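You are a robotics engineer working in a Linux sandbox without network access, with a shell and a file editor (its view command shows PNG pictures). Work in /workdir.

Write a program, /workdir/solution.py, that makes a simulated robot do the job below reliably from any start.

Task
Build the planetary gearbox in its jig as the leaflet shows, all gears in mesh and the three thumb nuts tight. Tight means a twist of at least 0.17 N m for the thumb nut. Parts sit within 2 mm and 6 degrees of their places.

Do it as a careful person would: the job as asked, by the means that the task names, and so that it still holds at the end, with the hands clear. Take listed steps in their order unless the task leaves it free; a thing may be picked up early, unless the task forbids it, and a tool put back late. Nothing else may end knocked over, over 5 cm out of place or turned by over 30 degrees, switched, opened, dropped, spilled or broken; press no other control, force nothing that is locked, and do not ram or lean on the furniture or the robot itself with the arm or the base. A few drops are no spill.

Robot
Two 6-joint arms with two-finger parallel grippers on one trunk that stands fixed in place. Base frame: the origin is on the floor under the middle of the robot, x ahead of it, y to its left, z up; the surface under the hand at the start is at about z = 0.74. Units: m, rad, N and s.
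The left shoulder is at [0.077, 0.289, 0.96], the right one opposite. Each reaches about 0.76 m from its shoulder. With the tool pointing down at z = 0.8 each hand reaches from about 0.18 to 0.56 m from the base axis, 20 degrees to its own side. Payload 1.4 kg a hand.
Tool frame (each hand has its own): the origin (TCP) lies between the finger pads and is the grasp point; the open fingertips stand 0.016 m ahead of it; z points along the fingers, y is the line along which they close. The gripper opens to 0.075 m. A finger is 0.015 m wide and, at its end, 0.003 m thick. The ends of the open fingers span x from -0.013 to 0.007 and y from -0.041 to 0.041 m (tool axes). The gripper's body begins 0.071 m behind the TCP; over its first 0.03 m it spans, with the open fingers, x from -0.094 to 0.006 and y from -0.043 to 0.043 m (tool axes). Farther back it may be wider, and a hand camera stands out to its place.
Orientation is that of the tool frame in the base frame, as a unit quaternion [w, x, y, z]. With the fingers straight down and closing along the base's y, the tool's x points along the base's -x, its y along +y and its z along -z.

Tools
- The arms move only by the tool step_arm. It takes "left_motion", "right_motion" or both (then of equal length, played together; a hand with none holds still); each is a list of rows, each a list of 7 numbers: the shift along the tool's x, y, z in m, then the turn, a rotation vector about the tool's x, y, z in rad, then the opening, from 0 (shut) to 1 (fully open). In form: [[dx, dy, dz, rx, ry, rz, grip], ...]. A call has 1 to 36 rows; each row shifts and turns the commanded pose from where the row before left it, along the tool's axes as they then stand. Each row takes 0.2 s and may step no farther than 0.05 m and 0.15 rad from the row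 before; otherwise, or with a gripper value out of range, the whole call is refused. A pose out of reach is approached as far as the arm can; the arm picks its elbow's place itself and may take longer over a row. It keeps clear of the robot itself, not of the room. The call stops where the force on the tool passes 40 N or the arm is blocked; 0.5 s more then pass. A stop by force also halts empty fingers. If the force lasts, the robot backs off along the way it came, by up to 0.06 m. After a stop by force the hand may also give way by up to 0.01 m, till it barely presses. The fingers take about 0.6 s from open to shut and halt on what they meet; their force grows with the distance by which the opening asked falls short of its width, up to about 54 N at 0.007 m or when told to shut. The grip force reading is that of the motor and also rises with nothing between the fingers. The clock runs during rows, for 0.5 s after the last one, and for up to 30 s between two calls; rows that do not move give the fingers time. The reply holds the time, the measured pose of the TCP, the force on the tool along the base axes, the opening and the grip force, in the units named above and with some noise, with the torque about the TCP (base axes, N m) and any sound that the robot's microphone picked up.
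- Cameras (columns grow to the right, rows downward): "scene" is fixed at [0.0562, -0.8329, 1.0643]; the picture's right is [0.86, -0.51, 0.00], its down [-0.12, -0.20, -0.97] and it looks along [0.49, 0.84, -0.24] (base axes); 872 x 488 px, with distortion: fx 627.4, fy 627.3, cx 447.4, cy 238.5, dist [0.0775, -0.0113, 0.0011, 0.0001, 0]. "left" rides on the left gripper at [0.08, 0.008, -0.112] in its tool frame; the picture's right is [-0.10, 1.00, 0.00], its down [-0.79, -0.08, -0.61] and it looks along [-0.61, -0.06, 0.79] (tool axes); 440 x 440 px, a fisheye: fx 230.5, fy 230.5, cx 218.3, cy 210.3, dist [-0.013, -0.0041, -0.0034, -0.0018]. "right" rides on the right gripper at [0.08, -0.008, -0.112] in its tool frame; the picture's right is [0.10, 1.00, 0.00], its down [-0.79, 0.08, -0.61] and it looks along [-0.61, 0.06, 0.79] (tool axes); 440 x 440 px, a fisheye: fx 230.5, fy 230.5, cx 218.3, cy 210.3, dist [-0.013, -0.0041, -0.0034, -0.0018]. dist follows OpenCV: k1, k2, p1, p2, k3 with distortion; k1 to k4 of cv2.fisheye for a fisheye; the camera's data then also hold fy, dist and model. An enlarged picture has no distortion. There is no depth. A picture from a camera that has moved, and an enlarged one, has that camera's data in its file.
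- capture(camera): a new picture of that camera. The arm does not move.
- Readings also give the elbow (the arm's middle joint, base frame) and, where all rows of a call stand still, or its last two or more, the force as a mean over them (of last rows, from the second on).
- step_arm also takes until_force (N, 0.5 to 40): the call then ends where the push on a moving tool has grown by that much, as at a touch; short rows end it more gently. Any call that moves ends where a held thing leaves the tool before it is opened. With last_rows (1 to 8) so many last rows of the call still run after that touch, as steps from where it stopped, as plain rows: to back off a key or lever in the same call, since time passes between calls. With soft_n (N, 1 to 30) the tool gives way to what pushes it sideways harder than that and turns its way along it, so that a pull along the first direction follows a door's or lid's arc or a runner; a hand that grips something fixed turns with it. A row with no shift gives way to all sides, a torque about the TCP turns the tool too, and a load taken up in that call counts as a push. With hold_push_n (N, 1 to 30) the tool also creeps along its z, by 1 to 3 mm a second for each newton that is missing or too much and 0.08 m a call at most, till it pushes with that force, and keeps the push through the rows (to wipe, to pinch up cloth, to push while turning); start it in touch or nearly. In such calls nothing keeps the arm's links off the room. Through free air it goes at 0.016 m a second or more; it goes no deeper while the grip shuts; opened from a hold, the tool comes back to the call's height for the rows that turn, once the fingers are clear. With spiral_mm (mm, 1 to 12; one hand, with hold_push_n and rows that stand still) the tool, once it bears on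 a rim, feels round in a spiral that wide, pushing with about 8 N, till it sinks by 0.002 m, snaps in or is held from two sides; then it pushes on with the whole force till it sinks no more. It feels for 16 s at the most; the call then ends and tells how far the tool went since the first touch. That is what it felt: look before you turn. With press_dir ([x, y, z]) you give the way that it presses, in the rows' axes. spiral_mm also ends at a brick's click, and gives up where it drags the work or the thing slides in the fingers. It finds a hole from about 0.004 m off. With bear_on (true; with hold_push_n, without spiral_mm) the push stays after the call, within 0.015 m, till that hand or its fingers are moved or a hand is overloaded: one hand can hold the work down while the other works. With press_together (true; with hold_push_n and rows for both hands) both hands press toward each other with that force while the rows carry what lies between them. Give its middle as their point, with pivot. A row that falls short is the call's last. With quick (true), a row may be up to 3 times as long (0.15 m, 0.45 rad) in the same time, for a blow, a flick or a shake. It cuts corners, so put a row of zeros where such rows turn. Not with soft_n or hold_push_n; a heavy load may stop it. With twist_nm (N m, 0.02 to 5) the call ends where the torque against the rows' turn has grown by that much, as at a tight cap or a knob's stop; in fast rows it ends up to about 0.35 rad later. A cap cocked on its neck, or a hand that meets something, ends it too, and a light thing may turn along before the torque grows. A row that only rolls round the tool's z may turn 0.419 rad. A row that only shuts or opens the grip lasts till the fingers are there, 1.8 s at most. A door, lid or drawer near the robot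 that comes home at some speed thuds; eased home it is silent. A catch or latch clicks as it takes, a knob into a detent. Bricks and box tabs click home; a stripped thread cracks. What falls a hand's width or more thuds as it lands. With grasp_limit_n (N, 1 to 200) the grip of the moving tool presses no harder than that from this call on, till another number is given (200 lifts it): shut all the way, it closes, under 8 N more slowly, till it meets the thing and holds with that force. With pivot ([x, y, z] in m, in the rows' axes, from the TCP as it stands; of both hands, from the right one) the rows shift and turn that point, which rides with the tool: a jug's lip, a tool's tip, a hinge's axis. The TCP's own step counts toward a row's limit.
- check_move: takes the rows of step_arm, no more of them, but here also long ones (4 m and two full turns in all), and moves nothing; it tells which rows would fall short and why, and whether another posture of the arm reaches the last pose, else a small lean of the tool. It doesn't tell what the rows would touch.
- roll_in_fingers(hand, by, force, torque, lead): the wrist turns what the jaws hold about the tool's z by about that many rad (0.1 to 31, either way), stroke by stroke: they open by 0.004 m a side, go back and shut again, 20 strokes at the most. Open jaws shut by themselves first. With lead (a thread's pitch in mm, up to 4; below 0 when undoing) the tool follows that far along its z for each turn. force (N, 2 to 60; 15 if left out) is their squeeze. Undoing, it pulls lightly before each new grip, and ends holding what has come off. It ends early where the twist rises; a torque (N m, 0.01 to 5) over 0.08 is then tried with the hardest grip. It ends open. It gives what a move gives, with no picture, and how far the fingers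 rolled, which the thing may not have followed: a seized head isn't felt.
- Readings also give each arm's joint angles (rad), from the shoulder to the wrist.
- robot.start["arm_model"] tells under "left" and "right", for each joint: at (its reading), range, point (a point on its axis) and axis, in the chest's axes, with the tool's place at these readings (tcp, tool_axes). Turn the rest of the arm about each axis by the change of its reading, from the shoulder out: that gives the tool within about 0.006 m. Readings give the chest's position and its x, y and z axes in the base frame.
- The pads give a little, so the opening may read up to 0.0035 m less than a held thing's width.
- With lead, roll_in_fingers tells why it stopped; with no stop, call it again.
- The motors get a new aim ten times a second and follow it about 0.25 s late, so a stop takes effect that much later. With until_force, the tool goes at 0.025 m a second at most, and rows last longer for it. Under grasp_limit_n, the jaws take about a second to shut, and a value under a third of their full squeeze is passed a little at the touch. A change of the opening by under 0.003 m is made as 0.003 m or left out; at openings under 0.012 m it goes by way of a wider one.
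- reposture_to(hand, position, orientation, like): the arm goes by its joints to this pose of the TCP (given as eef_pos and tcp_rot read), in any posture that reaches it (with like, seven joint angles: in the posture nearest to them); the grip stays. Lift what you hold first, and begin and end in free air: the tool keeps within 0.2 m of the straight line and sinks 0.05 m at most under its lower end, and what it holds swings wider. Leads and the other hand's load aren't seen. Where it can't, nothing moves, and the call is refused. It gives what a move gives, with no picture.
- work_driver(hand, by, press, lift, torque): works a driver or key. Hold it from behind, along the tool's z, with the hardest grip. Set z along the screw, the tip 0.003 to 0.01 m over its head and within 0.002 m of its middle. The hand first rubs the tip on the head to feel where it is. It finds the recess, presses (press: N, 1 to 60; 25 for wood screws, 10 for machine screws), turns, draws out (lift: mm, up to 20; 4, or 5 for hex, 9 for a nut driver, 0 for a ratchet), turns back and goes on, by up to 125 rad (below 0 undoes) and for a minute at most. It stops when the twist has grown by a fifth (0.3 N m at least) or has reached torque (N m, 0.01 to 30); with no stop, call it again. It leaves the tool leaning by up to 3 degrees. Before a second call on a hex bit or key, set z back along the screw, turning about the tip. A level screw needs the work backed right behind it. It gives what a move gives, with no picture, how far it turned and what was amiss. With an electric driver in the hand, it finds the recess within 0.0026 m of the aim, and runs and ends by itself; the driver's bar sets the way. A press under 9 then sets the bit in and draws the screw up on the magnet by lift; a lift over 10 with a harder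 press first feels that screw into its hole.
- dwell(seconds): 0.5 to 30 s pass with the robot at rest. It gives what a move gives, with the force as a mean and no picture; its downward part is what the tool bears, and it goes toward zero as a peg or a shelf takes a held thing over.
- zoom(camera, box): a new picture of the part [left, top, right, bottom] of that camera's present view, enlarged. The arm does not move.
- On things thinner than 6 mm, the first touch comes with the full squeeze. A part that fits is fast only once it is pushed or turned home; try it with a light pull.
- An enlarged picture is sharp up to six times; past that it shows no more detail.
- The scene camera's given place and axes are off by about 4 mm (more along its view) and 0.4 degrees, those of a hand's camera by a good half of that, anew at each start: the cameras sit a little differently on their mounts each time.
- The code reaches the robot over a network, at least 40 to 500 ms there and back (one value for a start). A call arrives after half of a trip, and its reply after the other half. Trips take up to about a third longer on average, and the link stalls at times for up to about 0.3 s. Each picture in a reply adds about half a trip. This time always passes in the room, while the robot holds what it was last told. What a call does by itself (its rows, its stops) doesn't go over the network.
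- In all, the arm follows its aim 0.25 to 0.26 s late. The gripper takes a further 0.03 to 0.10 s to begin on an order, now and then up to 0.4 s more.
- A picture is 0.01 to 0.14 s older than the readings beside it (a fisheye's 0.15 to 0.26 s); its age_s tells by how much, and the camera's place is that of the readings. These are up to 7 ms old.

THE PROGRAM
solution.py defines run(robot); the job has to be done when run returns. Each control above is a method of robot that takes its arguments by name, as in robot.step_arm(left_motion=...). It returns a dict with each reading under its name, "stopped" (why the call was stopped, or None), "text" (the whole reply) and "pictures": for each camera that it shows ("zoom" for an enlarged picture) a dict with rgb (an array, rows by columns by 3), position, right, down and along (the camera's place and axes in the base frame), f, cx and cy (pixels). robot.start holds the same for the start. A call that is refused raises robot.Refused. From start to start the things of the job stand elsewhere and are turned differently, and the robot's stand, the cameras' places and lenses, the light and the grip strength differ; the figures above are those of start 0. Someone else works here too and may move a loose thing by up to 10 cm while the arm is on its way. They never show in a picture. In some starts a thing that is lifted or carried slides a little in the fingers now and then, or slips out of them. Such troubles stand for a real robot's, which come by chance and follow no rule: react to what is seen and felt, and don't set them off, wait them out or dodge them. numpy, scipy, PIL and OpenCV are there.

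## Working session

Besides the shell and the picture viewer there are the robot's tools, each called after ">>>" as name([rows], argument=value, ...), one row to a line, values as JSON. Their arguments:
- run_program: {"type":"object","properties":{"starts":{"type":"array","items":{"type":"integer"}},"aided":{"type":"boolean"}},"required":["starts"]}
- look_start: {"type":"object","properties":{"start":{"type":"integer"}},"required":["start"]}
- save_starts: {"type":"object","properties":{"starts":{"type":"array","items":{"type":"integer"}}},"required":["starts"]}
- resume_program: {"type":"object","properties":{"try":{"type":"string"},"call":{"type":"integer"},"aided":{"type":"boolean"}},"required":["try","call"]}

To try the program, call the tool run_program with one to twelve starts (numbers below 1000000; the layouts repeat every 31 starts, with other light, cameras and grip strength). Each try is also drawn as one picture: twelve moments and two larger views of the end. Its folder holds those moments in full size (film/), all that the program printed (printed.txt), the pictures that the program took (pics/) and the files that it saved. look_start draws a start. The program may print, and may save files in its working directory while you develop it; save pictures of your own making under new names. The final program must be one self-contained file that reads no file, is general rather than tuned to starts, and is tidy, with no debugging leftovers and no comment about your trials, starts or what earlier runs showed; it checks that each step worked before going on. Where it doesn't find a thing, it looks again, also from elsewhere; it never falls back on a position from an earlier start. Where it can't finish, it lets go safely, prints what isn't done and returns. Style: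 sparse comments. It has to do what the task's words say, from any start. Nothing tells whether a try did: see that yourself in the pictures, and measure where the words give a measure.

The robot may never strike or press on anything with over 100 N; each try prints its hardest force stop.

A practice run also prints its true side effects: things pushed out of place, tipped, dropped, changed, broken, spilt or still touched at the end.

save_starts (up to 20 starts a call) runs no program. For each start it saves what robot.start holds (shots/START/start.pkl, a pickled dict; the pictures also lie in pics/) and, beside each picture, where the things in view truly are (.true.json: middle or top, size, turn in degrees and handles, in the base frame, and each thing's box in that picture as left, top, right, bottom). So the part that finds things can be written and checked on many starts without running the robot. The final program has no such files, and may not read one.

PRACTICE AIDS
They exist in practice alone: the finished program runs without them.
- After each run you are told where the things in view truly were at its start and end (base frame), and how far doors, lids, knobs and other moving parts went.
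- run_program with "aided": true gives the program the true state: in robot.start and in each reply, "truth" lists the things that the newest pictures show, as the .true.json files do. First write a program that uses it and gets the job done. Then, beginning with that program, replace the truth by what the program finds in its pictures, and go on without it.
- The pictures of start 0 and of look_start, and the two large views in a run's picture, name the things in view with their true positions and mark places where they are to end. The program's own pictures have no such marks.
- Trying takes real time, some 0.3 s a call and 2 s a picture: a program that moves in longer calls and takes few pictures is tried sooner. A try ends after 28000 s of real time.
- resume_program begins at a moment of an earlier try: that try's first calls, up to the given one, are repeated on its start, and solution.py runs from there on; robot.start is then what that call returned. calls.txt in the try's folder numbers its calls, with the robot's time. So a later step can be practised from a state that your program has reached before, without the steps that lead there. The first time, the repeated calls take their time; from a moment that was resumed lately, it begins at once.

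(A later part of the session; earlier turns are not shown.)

```bash
cd /workdir; cat src/f_space.py src/j_build.py
```

```text
# ---------------------------------------------------------------- free space and grasps

def hand_points():
    """Points on the shut hand, which way each moves as it opens, and which belong to the fingertips."""
    fingers = Mesh(finger_solids(0.02))
    tips, rest = fingers.surface(2.2 * MM), fingers.surface(7 * MM)
    tips, rest = tips[tips[:, 2] > -6 * MM], rest[rest[:, 2] <= -6 * MM]
    body = np.vstack([PALM.surface(16 * MM), CAMERA_POD.surface(13 * MM)])
    sway = np.r_[np.sign(tips[:, 1]), np.sign(rest[:, 1]), np.zeros(len(body))][:, None] * EY / 2
    zone = np.repeat([0, 1, 2], [len(tips), len(rest), len(body)])
    return (np.vstack([tips, rest, body]) - sway * 0.02).astype(np.float32), sway.astype(np.float32), zone


HAND_POINTS, HAND_SWAY, HAND_ZONE = hand_points()


def disc(radius):
    return cv2.getStructuringElement(cv2.MORPH_ELLIPSE, (2 * radius + 1,) * 2)


class Relief:
    """The height of everything on the table, in cells of 1 mm, grown for the tips, the fingers and the hand."""
    CORNER = np.array([0.0, -0.8], np.float32)

    def __init__(self, ground, clouds):
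        self.heights = ground.copy()
        for points in clouds:
            np.maximum.at(self.heights, self.cells(points), points[:, 2].astype(np.float32))
        near = cv2.dilate(self.heights, disc(2))
        middle = cv2.dilate(near, disc(2))
        self.layers = np.stack([near + 0.7 * MM, middle + 2 * MM, cv2.dilate(middle, np.ones((13, 13))) + 6 * MM])

    @classmethod
    def cells(cls, points):
        index = ((points[..., :2] - cls.CORNER) / MM + 0.5).astype(int)
        return index[..., 0].clip(0, 999), index[..., 1].clip(0, 1599)

    def clearance(self, Ts, points, zones):
        """For each pose: how high the lowest of the points is above what lies under it."""
        found = []
        for chunk in np.array_split(Ts.astype(np.float32), len(Ts) // 150 + 1):
            P = points @ chunk[:, :3, :3].swapaxes(1, 2) + chunk[:, None, :3, 3]
            found.append((P[..., 2] - self.layers[(zones, *self.cells(P))]).min(1))
        return np.concatenate(found)

    def hand_clearance(self, Ts, widths):
        widths, room = np.broadcast_to(widths, len(Ts)), np.zeros(len(Ts))
        for width in np.unique(widths):
            room[widths == width] = self.clearance(Ts[widths == width], HAND_POINTS + HAND_SWAY * np.float32(width), HAND_ZONE)
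        return room


def pad_points():
    x, z = np.meshgrid(np.arange(-20, 6.6, 0.5), np.arange(0, 16.1, 0.5))
    on = (x >= np.interp(z, [f[0] for f in FINGER], [f[1] for f in FINGER])) & (np.hypot(x - 1.6, z - 16) < 14)
    return np.c_[x[on], 0 * x[on], z[on]] * MM


class Grasps:
    """All ways to hold a kind of part, short of its symmetries: the tool's poses in its axes, widths and costs."""

    def __init__(self, kind):
        pad, found = pad_points(), []
        corner = kind.cloud.min(0) - 4 * MM
        filled = np.zeros(((kind.cloud.max(0) - corner) / MM).astype(int) + 6, bool)
        filled[tuple(np.round((kind.cloud - corner) / MM).astype(int).T)] = True
        farthest = 91 if kind.flips else 175
        for grip, pitch in itertools.product(kind.grips, np.arange(-farthest, farthest + 1, 7) * DEG):
            R, tall = pointing(grip.angle - 90 * DEG, pitch), grip.high - grip.low
            touch = pad @ R.T
            depths = {min(depth * MM, tall - 2 * MM) for depth in (12, 8, 5.5, 4)}
            depths = depths if tall > 7 * MM else {tall - 1.2 * MM, tall, tall + 2.5 * MM}
            if abs(pitch) < 65 * DEG:
                lifts = [grip.high - depth - touch[:, 2].min() for depth in depths]
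            elif abs(pitch) > 115 * DEG:
                lifts = [grip.low + depth - touch[:, 2].max() for depth in depths]
            else:
                lifts = [(grip.low + grip.high) / 2 - touch[:, 2].mean()]
            for lift in lifts:
                on = (touch[:, 2] + lift < grip.high) & (touch[:, 2] + lift > grip.low)
                area = on.sum() / 4
                if area > 15:
                    T = pose(R, np.r_[grip.at - touch[on, :2].mean(0), lift])
                    P = np.vstack([apply(T, HAND_POINTS + HAND_SWAY * (grip.width + gap * MM)) for gap in (3.5, 10)])
                    index = np.round((P - corner) / MM).astype(int)
                    if not filled[tuple(index[((index >= 0) & (index < filled.shape)).all(1)].T)].any():
                        found.append((T, grip.width, grip.cost + 60 / area))
        self.T, self.width, self.cost = map(np.array, zip(*found))
        alone = Relief(np.full((1000, 1600), -1, np.float32), [kind.cloud + 0.5 * EX])
        self.lifts_off = alone.hand_clearance(shift(0.5) @ self.T, self.width + 8 * MM) > 0


def grasps_of(kind):
    kind.grasps = kind.grasps or Grasps(kind)
    return kind.grasps


def lean_of(Ts):
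    return np.pi - tilt_of(Ts)


def posture_cost(arm, Ts):
    """What speaks against working at these poses; inf where the arm cannot."""
    slack = np.minimum(arm.slack(Ts), arm.slack(raised(Ts, 0.06)))
    return np.where(slack > 0.08, 0.25 / np.maximum(slack, 0.08) + (lean_of(Ts) / (40 * DEG)) ** 2, np.inf)


# ---------------------------------------------------------------- putting parts in

class Step:
    """A part to put in: its height in the jig, and from there up: its first fit, its free height, its longest fall."""

    def __init__(self, kind, height, entry, drop, free=None, turn=0):
        self.kind, self.height, self.entry, self.drop = kind, height * MM, entry * MM, drop * MM
        self.hover, self.turn = ((free or entry) + 9) * MM, turn * DEG


STEPS = ([Step(BEARING, -6, 6, 3.5), Step(OUTPUT_CARRIER, 2, 20, 8), Step(MIDDLE_SUN, 7.3, 9.5, 4)]
         + [Step(PLANET, 7.25, 13, 6.5)] * 3
         + [Step(RING, 0, 54, 11), Step(MIDDLE_CARRIER, 20.7, 4.6, 1, free=14.6), Step(INPUT_SUN, 25.1, 10.2, 4)]
         + [Step(PLANET, 25.3, 12.8, 6.5)] * 3
         + [Step(RING, 19.3, 34.7, 8.5), Step(SPIDER, 39.1, 18, 4)]
         + [Step(NUT, 50.9, 3.1, 0, turn=-30)] * 3
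         + [Step(CRANK, 46.5, 10.6, 3)])
CARRIERS, SUNS = (OUTPUT_CARRIER, MIDDLE_CARRIER), (MIDDLE_SUN, INPUT_SUN)
TOOTH = 30 * DEG
DIRECT = 14      # the highest cost at which a part is put in without a regrasp


def in_place(kind, T, goal, below, above, tilt=4.5 * DEG):
    off = between(goal, nearest_twin(kind, T, goal))
    return norm(off[:2]) < (6 if kind is PLANET else 2.5) * MM and -below < off[2] < above and norm(off[3:5]) < tilt


def on_stud(T, goal):
    """A nut that may have taken the thread; lifting it would lift the gearbox."""
    off = apply(T, NUT.mesh.middle) - apply(goal, NUT.mesh.middle)
    return norm(off[:2]) < 5 * MM and -12 * MM < off[2] < 6 * MM and tilt_of(T) < 25 * DEG


class Builder(Handler):
    def __init__(self, robot):
        super().__init__(robot)
        self.misplaced = []

    def latest(self, kinds):
        return [p for p in self.built if p.kind in kinds][-1]

    def stage(self):
        """The topmost carrier, and its sun and planets so far, as three lists."""
        firsts = [k for k, p in enumerate(self.built) if p.kind in CARRIERS]
        parts = self.built[firsts[-1]:] if firsts else []
        return [[p for p in parts if p.kind in kinds] for kinds in (CARRIERS, SUNS, [PLANET])]

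    def goals(self, step):
        """All poses in the jig's axes at which the step's part belongs, with its teeth ready to mesh."""
        kind, places = step.kind, [(np.zeros(2), 0.0)]
        if kind is OUTPUT_CARRIER:
            places = [(np.zeros(2), a * DEG) for a in range(0, 120, 10)]
        elif kind in SUNS:
            carrier = self.latest(CARRIERS)
            places = [(carrier.T[:2, 3] / 2, 4 * yaw_of(carrier.T) + a) for a in (0, TOOTH)]
        elif kind is MIDDLE_CARRIER:
            sun = self.latest(SUNS)
            places = [(sun.T[:2, 3] / 2, yaw_of(sun.T) + a * DEG) for a in (0, 60)]
        elif kind is CRANK:
            places = [(np.zeros(2), yaw_of(self.latest(SUNS).T) + a * DEG) for a in range(30, 390, 60)]
        elif kind is NUT:
            places = [(polar(STUD_CIRCLE * MM, a), 0.0) for a in THIRDS]
        elif kind is PLANET:
            carrier, sun = self.latest(CARRIERS), self.latest(SUNS)
            places = [(carrier.T[:2, 3] / 2 + polar(PIN_CIRCLE * MM, a), 2 * a - yaw_of(sun.T) + TOOTH / 2)
                      for a in yaw_of(carrier.T) + THIRDS]
        poses = [pose(about(EZ, a), (*at, step.height)) for at, a in places]
        poses = [T for T in poses if not any(p.kind is kind and norm(p.T[:3, 3] - T[:3, 3]) < 0.012 for p in self.built)]
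        return (np.array(poses)[:, None] @ kind.turns).reshape(-1, 4, 4)

    def place_costs(self, arm, step, goals, holds, widths, relief, spare=0.0):
        """For each goal and hold: the cost of letting go there, and how far above it the hand has to stop."""
        cost, drop = np.zeros((2, len(goals), len(holds)))
        for turn in {0, step.turn}:
            Ts = (self.jig @ goals @ spin(turn))[:, None] @ holds
            cost = np.maximum(cost, 1.5 * posture_cost(arm, Ts) + ((lean_of(Ts) / DEG - 50).clip(0) / 4) ** 2)
            ok = np.isfinite(cost)
            room = relief.hand_clearance(Ts[ok], np.broadcast_to(widths, ok.shape)[ok] + RELEASE_GAP)
            drop[ok] = np.maximum(drop[ok], 0.3 * MM - room)
        return cost + np.where(drop <= step.drop + spare, drop / (2.5 * MM), np.inf), drop

    def placing(self, step):
        """For each arm and each way to hold the step's part: the cost of putting it in like that."""
        grasps, relief, goals = grasps_of(step.kind), self.relief(), self.goals(step)
        costs = np.full((2, len(grasps.T)), np.inf)
        for arm, cost in zip(self.arms, costs):
            holds, widths = grasps.T[grasps.lifts_off], grasps.width[grasps.lifts_off]
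            cost[grasps.lifts_off] = self.place_costs(arm, step, goals, holds, widths, relief)[0].min(0)
        return costs

    def choose(self, arm, step, stay=0.0):
        """The goal to take with the part as it is held, and the height above it at which to let go."""
        goals, hold = self.goals(step), inv(arm.in_hand)
        goals = np.concatenate([goals, goals @ step.kind.over]) if step.kind.flips else goals
        cost, drop = self.place_costs(arm, step, goals, hold[None], arm.width + 1.5 * MM, self.relief(), 1.5 * MM)
        k = np.argmin(cost[:, 0] + stay * norm(between(self.jig @ goals @ hold, arm.pose) * (40, 40, 0, 3, 3, 3)))
        if np.isinf(cost[k, 0]):
            raise Trouble('the %s cannot be put in as it is held' % step.kind.name)
        return goals[k], drop[k, 0]

    # seeing how things stand in the jig

    def refit(self, arm, views, part, turns):
        """Corrects a built part's pose, and tells how far it has turned."""
        covers, before = [self.hidden(view, arm, [part], base=True) for view in views], part.T
        fits = [fit(views, part.mesh, self.jig @ part.T @ spin(a * DEG), leeway(1, 0.5, 10, 0.15), (10, 6, 3), covers) for a in turns]
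        best = max(fits, key=lambda f: f.score)
        if best.score > 0.33 and best.count > 30:
            part.T = levelled(inv(self.jig) @ best.T, before[2, 3])
        return wrap(yaw_of(part.T) - yaw_of(before))

    def review(self, arm, side):
        """Sees how the parts of the top stage are turned."""
        carrier, sun, planets = self.stage()
        if not carrier:
            return
        views = [arm.look(apply(self.jig @ carrier[0].T, EZ * 0.013), 0.043)] + [side] * bool(side)
        for part in sun:
            turn = self.refit(arm, views, part, range(-20, 31, 10))
            for planet in planets:
                planet.T = planet.T @ spin(-turn)
        if self.built[-1].kind in (SPIDER, NUT):
            return
        covers = [self.hidden(view, arm, carrier + planets, base=True) for view in views]

        def turned_by(angle):
            return [spin(angle) @ p.T @ spin(angle * (p.kind is PLANET)) for p in carrier + planets]

        def score(angle):
            parts = list(zip(carrier + planets, turned_by(angle)))[-3:]
            return np.mean([fit(views, p.mesh, self.jig @ T, leeway(1, 0.3, 3), (6, 3), covers).score for p, T in parts])

        if score(0) < 0.32:
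            for part, T in zip(carrier + planets, turned_by(max(np.arange(-60, 60, 5) * DEG, key=score))):
                part.T = T
        for part in planets:
            self.refit(arm, views, part, (-8, 0, 8))
        if planets:
            slip = [wrap(np.arctan2(*p.T[1::-1, 3]) - yaw_of(carrier[0].T), THIRDS[1]) for p in planets]
            carrier[0].T = carrier[0].T @ spin(np.mean(slip))
        self.refit(arm, views, carrier[0], (0,) if planets else (-6, 0, 6))

    def confirm(self, arm, step, part, goal):
        """Sees whether a part that was let go of sits in its place."""
        kind, views = part.kind, []
        for _ in range(3):
            if views:
                arm, _ = self.view_of(apply(self.jig @ goal, kind.mesh.middle), 0.17 + kind.mesh.radius, 0.06, views)
            side, middle = self.observe(arm), apply(self.jig @ goal, kind.mesh.middle)
            views.append(arm.look(middle, kind.mesh.radius * 1.25 + 0.008))
            starts = [raised(self.jig @ goal, h * MM) for h in (0, 3.5, 7, 12)]
            found = self.identify(arm, views[-1], kind, middle, kind.mesh.radius * 0.4 + 0.004, starts)
            if found:
                part.T = self.placed(arm, views[-1], side, part, found.T)
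                T = nearest_twin(kind, inv(self.jig) @ part.T, goal)
                if on_stud(T, goal) if kind is NUT else in_place(kind, T, goal, 5 * MM, 2 * MM):
                    part.T = levelled(goal if kind is NUT else T, step.height)
                    self.built.append(part)
                    return True
                if len(views) > 1:
                    self.loose.append(part)
                    self.misplaced.append(part)
                    return False
        self.lose(part, middle)

    # the moves

    def wiggle(self, arm, part_at, radius):
        """Presses lightly and feels round for the way in."""
        large, phase = arm.load.mesh.radius > 0.05, np.arange(1, 17) * np.pi / 4
        size = np.interp(np.arange(1, 17), (0, 2, 13, 16), (0, 1, 1, 0))
        swing = size * np.sin(phase * 0.8) * (1.2 if large else 8) * DEG
        steps = np.c_[polar(size * radius, phase), np.zeros((16, 3)), swing]
        steps[:, :3] += pressing(arm.pose) * (3.5 if large else 5) * MM
        arm.play(arm.forward(arm.joints_for(moved(part_at, steps) @ inv(arm.in_hand))))

    def seat(self, arm, target, radius):
        """Brings the load down to a pose; False if it will not go."""
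        T, before = target @ inv(arm.in_hand), np.inf
        for _ in range(4):
            height = arm.lower(T)
            if height < 1.6 * MM or height > before - 1.5 * MM or arm.width < EMPTY:
                break
            self.wiggle(arm, raised(target, height), radius)
            before = height
        return height < 1.6 * MM and arm.width > EMPTY

    def on_course(self, arm, target):
        """Sees whether the load has come along to a pose, and has not been pushed round in the fingers."""
        self.check_load(arm, self.observe(arm))
        limits = (4.5 * MM, 12 * DEG) if arm.load.kind is NUT else (2.8 * MM,)
        return in_place(arm.load.kind, inv(self.jig) @ arm.pose @ arm.in_hand, target, 6 * MM, *limits)

    def start_thread(self, arm, axis, least):
        """Turns the load onto its stud as far as the arm can go."""
        turns = np.linspace(least, -130 * DEG, 11)
        Ts = shift(*axis) @ spin(turns) @ shift(*-axis) @ arm.goal
        ok = np.isfinite(posture_cost(arm, Ts)) & (self.relief().hand_clearance(Ts, arm.width + 2 * RELEASE_GAP) > 1 * MM)
        ok &= ~arm.stretched(Ts) & [self.leaves_room(arm, T) for T in Ts]
        arm.press(5 * MM)
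        arm.orbit(axis, turns[np.cumprod(ok[1:]).sum()], twist_nm=TWIST_STOP)

    def insert(self, arm, step):
        part = arm.load
        goal, drop = self.choose(arm, step)

        def tool(height):
            return raised(self.jig @ goal @ inv(arm.in_hand), height)

        self.travel(arm, tool(step.hover))
        for radius in np.array([1.5, 2, 2.5, 3, 3.5]) * MM:
            side = self.observe(arm)
            if not self.in_sight:
                raise Trouble('the gearbox does not show in its jig')
            self.check_load(arm, side)
            self.review(arm, side)
            goal, drop = self.choose(arm, step, 1.0)
            if norm(between(tool(step.hover), arm.pose) / leeway(12, 8, 12)) > 1:
                self.travel(arm, tool(step.hover))
                continue
            inward = shift(*-0.7 * MM * arm.pose[:3, 2] * (1, 1, 0))
            halfway, hover = raised(goal, max(drop, step.entry - 0.011)), tool(step.hover)[2, 3]
            arm.approach(inward @ tool(step.entry))
            self.seat(arm, inward @ self.jig @ halfway, radius)
            if self.on_course(arm, halfway) and (self.seat(arm, raised(self.jig @ goal, drop), radius) or step.turn):
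                if step.turn:
                    self.start_thread(arm, (self.jig @ goal)[:3, 3], step.turn)
                self.release(arm)
                return self.confirm(arm, step, part, step.kind.upward(goal))
            arm.line(raised(arm.goal, hover - arm.goal[2, 3]), 0.01)
        raise Trouble('the %s does not go in' % part.kind.name)

    def mesh_error(self):
        """How far the top planets are turned from where the ring's teeth want them."""
        planets = self.stage()[2]
        middle = np.mean([p.T[:2, 3] for p in planets], 0)
        errors = [yaw_of(p.T) + 2 * np.arctan2(*(p.T[:2, 3] - middle)[::-1]) - TOOTH / 2 for p in planets]
        return np.angle(np.exp(12j * np.array(errors)).sum()) / 12

    def time_gears(self):
        """Turns the sun until the planets are ready for the ring."""
        for turns in range(8):
            arm, _ = self.view_of(apply(self.jig, EZ * 0.025), 0.2, 0.06)
            self.review(arm, self.observe(arm))
            error = self.mesh_error()
            if abs(error) < (6 + turns / 2) * DEG:
                return
            sun = self.jig @ self.latest(SUNS).T
            holds = pose(pointing(np.arange(0, 360, 30)[:, None] * DEG, np.arange(0, 50, 7) * DEG)).reshape(-1, 4, 4)
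            Ts = sun @ shift(z=0.025) @ holds @ shift(z=-0.011)
            costs = [posture_cost(a, Ts) + posture_cost(a, moved(Ts, np.r_[np.zeros(5), error])) for a in self.arms]
            which, k = np.unravel_index(np.argmin(costs), np.shape(costs))
            arm = self.arms[which]
            arm.opening = 0.03
            self.travel(arm, raised(Ts[k], 0.015))
            arm.line(Ts[k], 0.006)
            arm.settle(Ts[k], 1 * MM, 2 * MM)
            arm.grip(0, 12)
            arm.orbit(sun[:3, 3], error, turn=0.04)
            arm.grip(0.03, wait=False)
            arm.line(raised(arm.goal, 0.03))

    def attempt(self, step, limit):
        """One try at a step, from whatever state the last one left; True once the part is in."""
        kind, placing = step.kind, self.placing(step)

        def bother(part):
            if part.kind is not kind or self.best_grasp(part, placing)[0] < limit:
                return 0
            return limit + min(self.righting(part)[0], 50)

        for arm in self.arms:
            if arm.load:
                self.set_down(arm, bother)
        self.regain_jig()
        if self.mislaid:
            (lost, where), self.mislaid = self.mislaid, None
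            self.survey(lost, where)
        if not any(p.kind is kind for p in self.loose):
            self.survey([kind])
        parts = [p for p in self.loose if p.kind is kind]
        if not parts:
            raise Trouble('the %s is not to be found' % kind.name)
        for part, goal in itertools.product(parts, self.goals(step)):
            if part not in self.misplaced and alike(kind, inv(self.jig) @ part.T, goal, 0.012, 25 * DEG):
                self.loose.remove(part)
                return self.confirm(self.view_of(part.middle, 0.17 + kind.mesh.radius, 0.06)[0], step, part, goal)
        if kind is RING and all(norm((p.T - self.jig)[:2, 3]) > 0.08 for p in parts):
            self.time_gears()
        placing = self.placing(step)
        cost, arm, *how = min((self.best_grasp(part, placing) for part in parts), key=lambda o: o[0])
        if cost >= limit and self.rearrange(parts, self.righting, bother):
            return False
        if np.isfinite(cost):
            return self.pick(arm, *how) and self.insert(arm, step)
        beside = [p for p in self.loose if p not in parts and norm(p.middle - parts[0].middle) < p.mesh.radius + 0.045]
        if beside and self.rearrange(beside, self.righting):
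            return False
        if self.daring < 3 * MM or not self.rearrange(parts, self.clutch, bother):
            self.daring = min(self.daring + 2 * MM, 8 * MM)
            self.lose(parts[0], parts[0].middle)
        return False

    def put_in(self, step):
        reason, self.laid_down = 'the %s cannot be got hold of the right way' % step.kind.name, []
        for tries in range(20):
            try:
                if self.attempt(step, DIRECT + tries):
                    return
            except (Trouble, ValueError) as trouble:
                reason = str(trouble)
        raise Defeat(reason)
```

```bash
cd /workdir; cat src/i_handle.py src/k_nuts.py
```

```text
# ---------------------------------------------------------------- picking up and setting down

PICK_GAP, RELEASE_GAP = 10 * MM, 7 * MM
SQUEEZE = 45
EMPTY = 1.2 * MM      # the fingers hold nothing below this opening


def nearest_twin(kind, T, like):
    """Of the poses that look the same as T, the one turned most like another."""
    twins = T @ kind.symmetries
    return twins[np.argmax(np.einsum('kij,ij->k', twins[:, :3, :3], like[:3, :3]))]


def tilt_cost(kind, Ts):
    """What speaks against letting go of a part at these poses; if it cannot stand, it had best lie on its side."""
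    tilt = tilt_of(Ts)
    tilt = np.minimum(tilt, np.pi - tilt) if kind.flips else tilt
    return np.where(tilt < kind.steady, 4 * (tilt / kind.steady) ** 2, 12 + np.abs(tilt - 85 * DEG) / (10 * DEG))


def credible(view, kind, fits, expected, cover):
    """The first of the fits of which enough is in plain view: a little if it is as expected, else most of it."""
    for found in fits:
        shown, whole = (len(edge_samples(view, kind.mesh, found.T, c, 4.0)[0]) for c in (cover, view.hand))
        if shown > (40 if alike(kind, found.T, expected, 0.006, 15 * DEG) else max(100, 0.6 * whole)):
            return found
    return Fit(expected)


class Handler(Scout):
    def __init__(self, robot):
        super().__init__(robot)
        self.mislaid, self.misses, self.laid_down, self.daring = None, [], [], 0.0

    def lose(self, part, where, around=0.0):
        """Forgets where a part is, and those around it, so that they are looked for again."""
        for arm in self.arms:
            arm.load = None if arm.load is part else arm.load
        lost = [part] + [p for p in self.loose if norm(p.middle - where) < around]
        self.loose, self.built = ([p for p in parts if p not in lost] for parts in (self.loose, self.built))
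        self.mislaid = {p.kind for p in lost}, where
        raise Trouble('the %s is not where it was thought to be' % part.kind.name)

    def reach_costs(self, arm, Ts, widths, relief):
        """What speaks against closing the fingers at these poses."""
        cost = posture_cost(arm, Ts) + (arm is not self.busy)
        ok = np.isfinite(cost)
        room = relief.hand_clearance(Ts[ok], np.broadcast_to(widths, ok.shape)[ok] + PICK_GAP)
        cost[ok] += np.where(room > -self.daring, 1 / (1 + room.clip(0) / MM) - room.clip(max=0) / MM, np.inf)
        for T in self.misses:
            cost[ok] += 3 * (norm(between(Ts[ok], T) / leeway(8, 20, 20)) < 1)
        return cost

    def check_load(self, arm, side=None):
        """Sees how the part sits in the fingers."""
        part, kind, mesh = arm.load, arm.load.kind, arm.load.mesh
        middle = apply(arm.pose @ arm.in_hand, mesh.middle)
        if arm.width < EMPTY:
            self.lose(part, middle)
        view = arm.look(middle, mesh.radius * 1.15 + 0.004)
        T, cover = view.tool @ arm.in_hand, self.hidden(view, arm, [part], base=True)
        starts = [T] + [S for _, S in slides(view, mesh, T, edge_maps(view, 3), 45, 3, cover, 2)]
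        best = credible(view, kind, match(view, kind, starts, cover), T, cover)
        if best.score < 0.4:
            view = arm.look(middle, mesh.radius * 1.4 + 0.01)
            starts = [best.T] + guesses(view, kind, middle, mesh.radius * 0.7, (0, 10))
            cover = self.hidden(view, arm, [part], base=True)
            best = credible(view, kind, match(view, kind, starts, cover), T, cover)
        if best.score > 0.3:
            arm.in_hand = inv(view.tool) @ nearest_twin(kind, self.placed(arm, view, side, part, best.T), T)

    def placed(self, arm, view, side, part, T):
        """The pose of a part that the hand's camera shows at T, bettered by the other hand's view if there is one."""
        return ranged(view, side, part.mesh, T, self.hidden(side, arm, [part], base=True)) if side else T

    def pick(self, arm, part, hold, width):
        """Takes a part with the tool at the pose hold in its axes; False if it lies otherwise than planned."""
        kind, relief, T = part.kind, self.relief(), part.T @ hold
        arm.opening = min(width + PICK_GAP + 0.02, SPAN)
        self.travel(arm, raised(T, 0.026 + max(0, -relief.hand_clearance(T[None], arm.opening)[0] - 0.01)), relief)
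        view = arm.look(part.middle, kind.mesh.radius * 1.2 + 0.008)
        found = self.identify(arm, view, kind, part.middle, kind.mesh.radius * 0.4 + 0.004, [part.T], part)
        if not found:
            self.lose(part, part.middle)
        expected, part.T = part.T, nearest_twin(kind, found.T, part.T)
        if kind is BEARING:
            part.T = part.T @ spin(-yaw_of(inv(expected) @ part.T))
        T, sunk = part.T @ hold, max(0.0, expected[2, 3] - part.T[2, 3])
        room = self.relief().hand_clearance(np.array([T, raised(T, sunk)]), width + PICK_GAP).max()
        if not alike(kind, part.T, expected, 0.012, 12 * DEG) or arm.slack(T) < 0.02 or room < -1.5 * MM - self.daring:
            return False
        arm.opening = width + PICK_GAP
        arm.line(raised(T, 0.017))
        arm.settle(raised(T, 0.017), 1.8 * MM, 6 * MM)
        if arm.lower(T) < 3.5 * MM + self.daring:
            arm.settle(T, 2 * MM, 1.5 * MM, 1)
            arm.grip(0, SQUEEZE)
            if arm.width > EMPTY and not arm.stopped:
                self.loose.remove(part)
                arm.load, arm.in_hand, self.daring = part, inv(arm.pose) @ part.T, 0.0
                arm.line(raised(arm.goal, 0.024), 0.012, wait=False)
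                return True
            arm.grip(width + PICK_GAP)
        arm.line(raised(T, 0.03))
        self.misses.append(T)
        self.lose(part, part.middle, 0.1)

    def release(self, arm):
        arm.load.T = arm.pose @ arm.in_hand
        arm.load = None
        arm.grip(arm.width + RELEASE_GAP + 2 * MM, wait=False)
        arm.line(raised(arm.goal, 0.032), 0.01)

    def free_spots(self, radius, relief):
        """Level places with nothing on them, the handiest first."""
        flat = cv2.dilate(relief.heights, np.ones((int(radius / MM) * 2 + 1,) * 2)) - cv2.erode(self.ground, np.ones((int(radius / MM) * 2 - 19,) * 2))
        grid = np.array(list(itertools.product(np.arange(-0.19, 0.13, 0.01), np.arange(-0.33, 0.331, 0.01), [0])))
        spots = apply(self.jig, grid[grid[:, 0] > radius + TABLE_EDGE])
        spots = spots[flat[Relief.cells(spots)] < 1 * MM]
        spots[:, 2] = self.ground[Relief.cells(spots)]
        chosen = []
        for spot in sorted(spots, key=lambda p: norm((p - (0.43, 0, BOARD)) * (1, 0.3, 5))):
            if len(chosen) < 14 and all(norm(spot - other) > 0.04 for other in chosen):
                chosen.append(spot)
        return np.array(chosen).reshape(-1, 3)

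    def set_down(self, arm, bother=lambda part: 0):
        """Puts the load on a free spot, as upright as the hand can get it, and so that it is the least bother later."""
        part, kind, relief = arm.load, arm.load.kind, self.relief()
        self.cross(arm, raised(arm.goal, max(0.0, 0.012 - self.clear(arm, arm.goal[None], relief)[0])), relief)
        self.check_load(arm)
        spots = self.free_spots(kind.mesh.radius + 0.018, relief)
        spots = spots if len(spots) else self.free_spots(kind.mesh.radius * 0.8 + 0.004, relief)
        headings, pitches = np.meshgrid(np.arange(-180, 180, 20) * DEG, np.arange(-55, 66, 4) * DEG)
        R = pointing(headings.ravel(), pitches.ravel()) @ arm.in_hand[:3, :3]
        centred = -R @ kind.mesh.middle
        centred[:, 2] = 0.5 * MM - (kind.mesh.points @ R[:, 2].T).min(0)
        poses = pose(R, spots[:, None] + centred)
        Ts = poses @ inv(arm.in_hand)
        cost = 0.4 * posture_cost(arm, Ts) + tilt_cost(kind, poses) + 3 * norm(spots - arm.pose[:3, 3])[:, None] + 0.1 * np.arange(len(spots))[:, None]
        best = np.flatnonzero(np.isfinite(cost))
        best = best[np.argsort(cost.ravel()[best])][:2500]
        poses, Ts = poses.reshape(-1, 4, 4)[best], Ts.reshape(-1, 4, 4)[best]
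        drops = np.maximum(-1 * MM - relief.hand_clearance(Ts, arm.width + RELEASE_GAP + 2 * MM), 0)
        cost, tried = cost.ravel()[best] + drops / (0.7 * MM), []
        for k in [k for k in np.argsort(cost) if drops[k] < 0.015][:1000]:
            rest = self.resting(kind, poses[k])
            if not any(alike(kind, rest, other, 0.07, 30 * DEG) for *_, other in tried):
                later = bother(Part(kind, rest)) + 8 * sum(alike(kind, rest, T, 0.03, 25 * DEG) for T in self.laid_down)
                tried.append((later + 0.5 * cost[k], k, rest))
                if not later or len(tried) == 14:
                    break
        if not tried:
            raise Trouble('there is no room to set the %s down' % kind.name)
        k = min(tried, key=lambda t: t[0])[1]
        self.travel(arm, raised(Ts[k], drops[k] + 0.012), relief)
        self.check_load(arm)
        planned, actual = (apply(P, kind.mesh.points)[:, 2].min() for P in (poses[k], Ts[k] @ arm.in_hand))
        for _ in range(2):
            if arm.lower(raised(Ts[k], planned - actual + drops[k] - 3 * MM), 4) < 6 * MM:
                break
        self.release(arm)
        rest = Part(kind, self.resting(kind, poses[k]))
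        self.laid_down.append(rest.T)
        found = self.identify(arm, arm.look(rest.middle, kind.mesh.radius * 1.4 + 0.012), kind, rest.middle, kind.mesh.radius * 0.8, [rest.T])
        if not found:
            self.lose(part, rest.middle)
        self.loose.append(Part(kind, found.T))

    @staticmethod
    def resting(kind, T):
        """Where a part comes to lie that is let go of at T."""
        T, centre, step = kind.upward(T), kind.cloud.mean(0), 3 * DEG
        Rs = about(unit(np.cross(EZ, T[:3, 2]) + 1e-9 * EX), np.arange(61) * step - tilt_of(T)) @ T[:3, :3]
        heights, k = -((kind.mesh.points - centre) @ Rs[:, 2].T).min(0), round(tilt_of(T) / step)
        for _ in range(8):
            k = max(k - 8, 0) + np.argmin(heights[max(k - 8, 0):k + 9])
        at = np.r_[apply(T, centre)[:2], apply(T, kind.mesh.points)[:, 2].min() + heights[k]]
        return pose(Rs[k], at - Rs[k] @ centre)

    def best_grasp(self, part, onward):
        """The cost, arm, part, hold and width of the best way to pick a part up, given each arm's costs of going on."""
        relief, grasps = self.relief(extra=[part]), grasps_of(part.kind)
        holds = part.kind.symmetries[:, None] @ grasps.T
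        costs = np.array([self.reach_costs(arm, part.T @ holds, grasps.width, relief) + grasps.cost + later
                          for arm, later in zip(self.arms, onward)])
        which, twin, k = np.unravel_index(np.argmin(costs), costs.shape)
        return costs[which, twin, k], self.arms[which], part, holds[twin, k], grasps.width[k]

    def righting(self, part):
        """The best way to pick a part up in order to set it down upright."""
        turned_to = pose(pointing(0, np.arange(-36, 49, 4) * DEG))[:, None] @ inv(grasps_of(part.kind).T)
        return self.best_grasp(part, [tilt_cost(part.kind, turned_to).min(0)] * 2)

    def clutch(self, part):
        """For a part that lies too awkwardly for a proper grasp: the best way to close the pads on it as a whole."""
        R = pointing(np.arange(-180, 180, 10)[:, None] * DEG, np.arange(-14, 57, 7) * DEG).reshape(-1, 3, 3)
        seen = apply(part.T, part.kind.cloud[::5]) @ R
        middles, widths = seen.mean(1) - 8 * MM * EZ, np.ceil(np.ptp(seen[..., 1], axis=1) / (2 * MM)) * 2 * MM
        middles[:, 1] = seen[..., 1].min(1) + widths / 2
        Ts, relief = pose(R, np.einsum('kij,kj->ki', R, middles)), self.relief()
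        lifts = np.clip(0.5 * MM - relief.hand_clearance(Ts, widths + PICK_GAP), 0, 8 * MM)
        Ts[:, 2, 3] += lifts
        extra = np.where(widths + PICK_GAP < SPAN, lifts / (2 * MM) + widths / (8 * MM), np.inf)
        costs = np.array([self.reach_costs(arm, Ts, widths, relief) + extra for arm in self.arms])
        which, k = np.unravel_index(np.argmin(costs), costs.shape)
        return costs[which, k], self.arms[which], part, inv(part.T) @ Ts[k], widths[k]

    def rearrange(self, parts, way, *bother):
        """Picks one of the parts up in that way and sets it down better; False if none can be picked up."""
        cost, arm, *how = min(map(way, parts), key=lambda o: o[0])
        if np.isfinite(cost) and self.pick(arm, *how):
            self.set_down(arm, *bother)
        return np.isfinite(cost)


# ---------------------------------------------------------------- the thumb nuts

NUT_SEAT, NUT_WIDTH, NUT_OPEN = 44.6 * MM, 23.4 * MM, 37 * MM
THREAD = 1 * MM / (2 * np.pi)
TWIST_STOP = 0.22      # N m: ends a fast stroke
TIGHT = 0.33           # N m as read, of which up to 0.1 is the joints' friction


def nut_hold(pitch):
    """The tool's pose in a nut's axes with the pads on its knob."""
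    R = pointing(0, pitch)
    touch = pad_points() @ R.T
    lift = 4.2 * MM - touch[:, 2].min()
    return pose(R, (-touch[touch[:, 2] + lift < NUT.top, 0].mean(), 0, lift))


class Stroke:
    """A hand's way round a nut. The arm's errors change with its posture, so the nut's place is kept for several headings."""

    def __init__(self, arm, hold, first, last, place):
        self.arm, self.hold, self.first, self.last, self.middle = arm, hold, first, last, (first + last) / 2
        self.marks, self.places = np.linspace(last, first, 4), np.tile(place, (4, 1))

    @property
    def heading(self):
        return self.middle + wrap(yaw_of(self.arm.goal @ inv(self.hold)) - self.middle)

    def axis(self, heading):
        return np.transpose([np.interp(heading, self.marks, values) for values in self.places.T])

    def tool(self, heading):
        return pose(about(EZ, heading), self.axis(heading)) @ self.hold

    def sweep(self, to, offset, **options):
        at = self.heading
        self.arm.follow(lambda s: self.arm.joints_for(offset(self.tool(at + (to - at) * s))), turn=0.145, **options)

    def turn(self, to, **options):
        """Turns the gripped nut, and keeps up the hand's push."""
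        kept = inv(self.tool(self.heading)) @ self.arm.goal
        self.sweep(to, lambda T: T @ kept, ease=False, **options)

    def go_to(self, heading, height=0.0):
        """Turns the open hand, and waits for the arm to be still enough for a picture."""
        self.sweep(heading, lambda T: raised(T, height), wait=False)
        self.arm.pause(4)

    def tighten(self):
        """Turns the gripped nut in small steps until it is tight; False if it turns freely or the room runs out."""
        arm, twists = self.arm, []
        while len(twists) < 24 and self.heading > self.last + 2.5 * DEG:
            self.turn(self.heading - 2.5 * DEG)
            twists.append((arm.torque + np.cross(arm.pose[:3, 3] - self.axis(self.heading), arm.force))[2])
            if min(twists[-2:]) > TIGHT - 0.04 and np.mean(twists[-2:]) > TIGHT and len(twists) > 1:
                return True
            if len(twists) > 5 and np.mean(twists[-3:]) < 0.11:
                break
        return False

    def let_go(self):
        self.arm.grip(NUT_OPEN, wait=False)
        self.arm.line(raised(self.arm.goal, 0.03), 0.012)


class Fitter(Builder):
    def __init__(self, robot):
        super().__init__(robot)
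        self.due, self.strokes = [], 0

    def best_stroke(self, nut):
        """The arm and grasp that turn a nut farthest at a time."""
        relief, options = self.relief(nut), []
        seated = pose(p=apply(self.jig, np.r_[nut.T[:2, 3], NUT_SEAT]))
        for arm, pitch in itertools.product(self.arms, np.arange(7, 57, 7) * DEG):
            headings = np.arctan2(*(seated[:3, 3] - arm.shoulder)[1::-1]) + np.arange(-104, 105, 4) * DEG
            Ts = seated @ spin(headings) @ nut_hold(pitch)
            ok = (arm.slack(Ts) > 0.12) & (arm.slack(raised(Ts, 0.04)) > 0.04) & ~arm.stretched(Ts)
            ok &= [self.leaves_room(arm, T) for T in Ts]
            ok[ok] = relief.hand_clearance(Ts[ok], NUT_OPEN + 4 * MM) > 1 * MM
            for low, high in np.flatnonzero(np.diff(np.r_[0, ok, 0])).reshape(-1, 2):
                first, last = headings[high - 1], headings[low]
                options.append((first - last - 1.5 * pitch + 0.2 * (arm is self.busy), arm, nut_hold(pitch), first, last))
        if not options:
            raise Trouble('a thumb nut is out of reach')
        return Stroke(*max(options, key=lambda o: o[0])[1:], (self.jig @ nut.T)[:3, 3])

    def gauge(self, arm, nut):
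        """Sees how high a nut stands on its stud."""
        side = self.observe(arm)
        views = [arm.look(apply(self.jig, nut.middle), 0.022)] + [side] * bool(side)
        covers = [self.hidden(view, arm, [nut], base=True) for view in views]
        starts = [raised(self.jig @ nut.T, h * MM) @ spin(a * DEG) for h in (0.7, -0.7) for a in (0, 9, 17)]
        best = max((fit(views, nut.mesh, T, leeway(0.4, 1, 10, 1.5), (9, 5, 3), covers) for T in starts), key=lambda f: f.score)
        if best.score > 0.35:
            nut.T[2, 3] = np.clip((inv(self.jig) @ best.T)[2, 3], NUT_SEAT - 0.5 * MM, STUD_TOP - 3 * MM)
        return best.score > 0.35

    def grip_nut(self, stroke, nut, heading):
        """Closes the fingers on a nut on its stud, and tells how high it stands over its seat."""
        arm = stroke.arm
        for _ in range(2):
            seen = self.gauge(arm, nut)
            if seen and norm((self.jig @ nut.T)[:3, 3] - stroke.axis(heading)) < 3 * MM:
                break
            arm.pause(2)
        if not (seen or self.locate(arm)):
            stroke.let_go()
            raise Trouble('the gearbox does not show in its jig')
        stroke.places += (self.jig @ nut.T)[:3, 3] - stroke.axis(heading)
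        T, height = stroke.tool(heading), nut.T[2, 3] - NUT_SEAT
        arm.line(T, 0.008, ease=False, until_force=15)
        arm.settle(T, 0.8 * MM, 1.2 * MM)
        arm.settle(T, 2 * MM, 2.5 * MM)
        if norm(between(T, arm.pose)[:3]) < 3.5 * MM:
            arm.grip(0, SQUEEZE)
        if abs(arm.width - NUT_WIDTH) > 3 * MM:
            stroke.let_go()
            if height > 4.5 * MM and not seen:
                self.due = []
                self.lose(nut, stroke.axis(heading))
            raise Trouble('a thumb nut cannot be gripped')
        return height

    def screw(self, nut):
        """Runs a nut down stroke by stroke and tightens it."""
        stroke, down = self.best_stroke(nut), nut.T[2, 3] < NUT_SEAT + 1 * MM
        arm, start = stroke.arm, min(stroke.first, stroke.middle + 30 * DEG) if down else stroke.first
        arm.opening = NUT_OPEN
        self.travel(arm, raised(stroke.tool(start), 0.018))
        for k in () if down else (2, 1, 0, 3):
            stroke.go_to(stroke.marks[k], 0.018)
            self.locate(arm)
            stroke.places[k] = (self.jig @ nut.T)[:3, 3]
        while self.strokes < 130:
            self.strokes += 1
            height = self.grip_nut(stroke, nut, start)
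            if down and height < 2 * MM and stroke.tighten():
                return stroke.let_go()
            arm.press((4 if height > 5 * MM else 1.5) * MM)
            stroke.turn(stroke.last, twist_nm=TWIST_STOP)
            nut.T[2, 3] -= 0.8 * THREAD * (start - stroke.heading)
            down = bool(arm.stopped) and height < 2.5 * MM
            start = min(stroke.first, max(stroke.heading, stroke.middle) + 30 * DEG) if down else stroke.first
            arm.grip(NUT_OPEN, wait=False)
            arm.line(stroke.tool(stroke.heading), ease=False, wait=False)
            stroke.go_to(start)
        stroke.let_go()
        raise Defeat('a thumb nut does not get tight')

    def attempt(self, step, limit):
        """A nut's step is done once the nut is tight; after the last one, the others are tried again."""
        if not self.due:
            if not super().attempt(step, limit):
                return False
            nuts = [p for p in self.built if p.kind is NUT] if step.kind is NUT else []
            self.due = nuts[::-1] if len(nuts) == KIT[NUT] else nuts[-1:]
        while self.due:
            self.regain_jig()
            self.screw(self.due[0])
            self.due.pop(0)
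        return True


# ---------------------------------------------------------------- the job

def stand_back(fitter):
    """Puts down whatever is held and takes both hands away."""
    for arm in sorted(fitter.arms, key=lambda arm: arm is not fitter.busy):
        for _ in range(3):
            try:
                if arm.load:
                    fitter.set_down(arm)
                fitter.park(arm, arm.home)
            except (Trouble, ValueError) as trouble:
                print('While standing back: %s.' % trouble)


def run(robot):
    fitter, left = Fitter(robot), list(STEPS)
    try:
        for arm in fitter.arms:
            if not any(fitter.learn_arm(arm) for _ in range(3)):
                raise Defeat('the %s camera does not show the jig and the fingers well enough' % arm.name)
        fitter.survey(KIT)
        while left:
            fitter.put_in(left[0])
            left.pop(0)
        print('The gearbox is built and its thumb nuts are tight.')
    except (Trouble, Defeat, ValueError) as trouble:
        print('Stopped: %s. Not done: %s.' % (trouble, ', '.join(step.kind.name for step in left)))
    stand_back(fitter)
```

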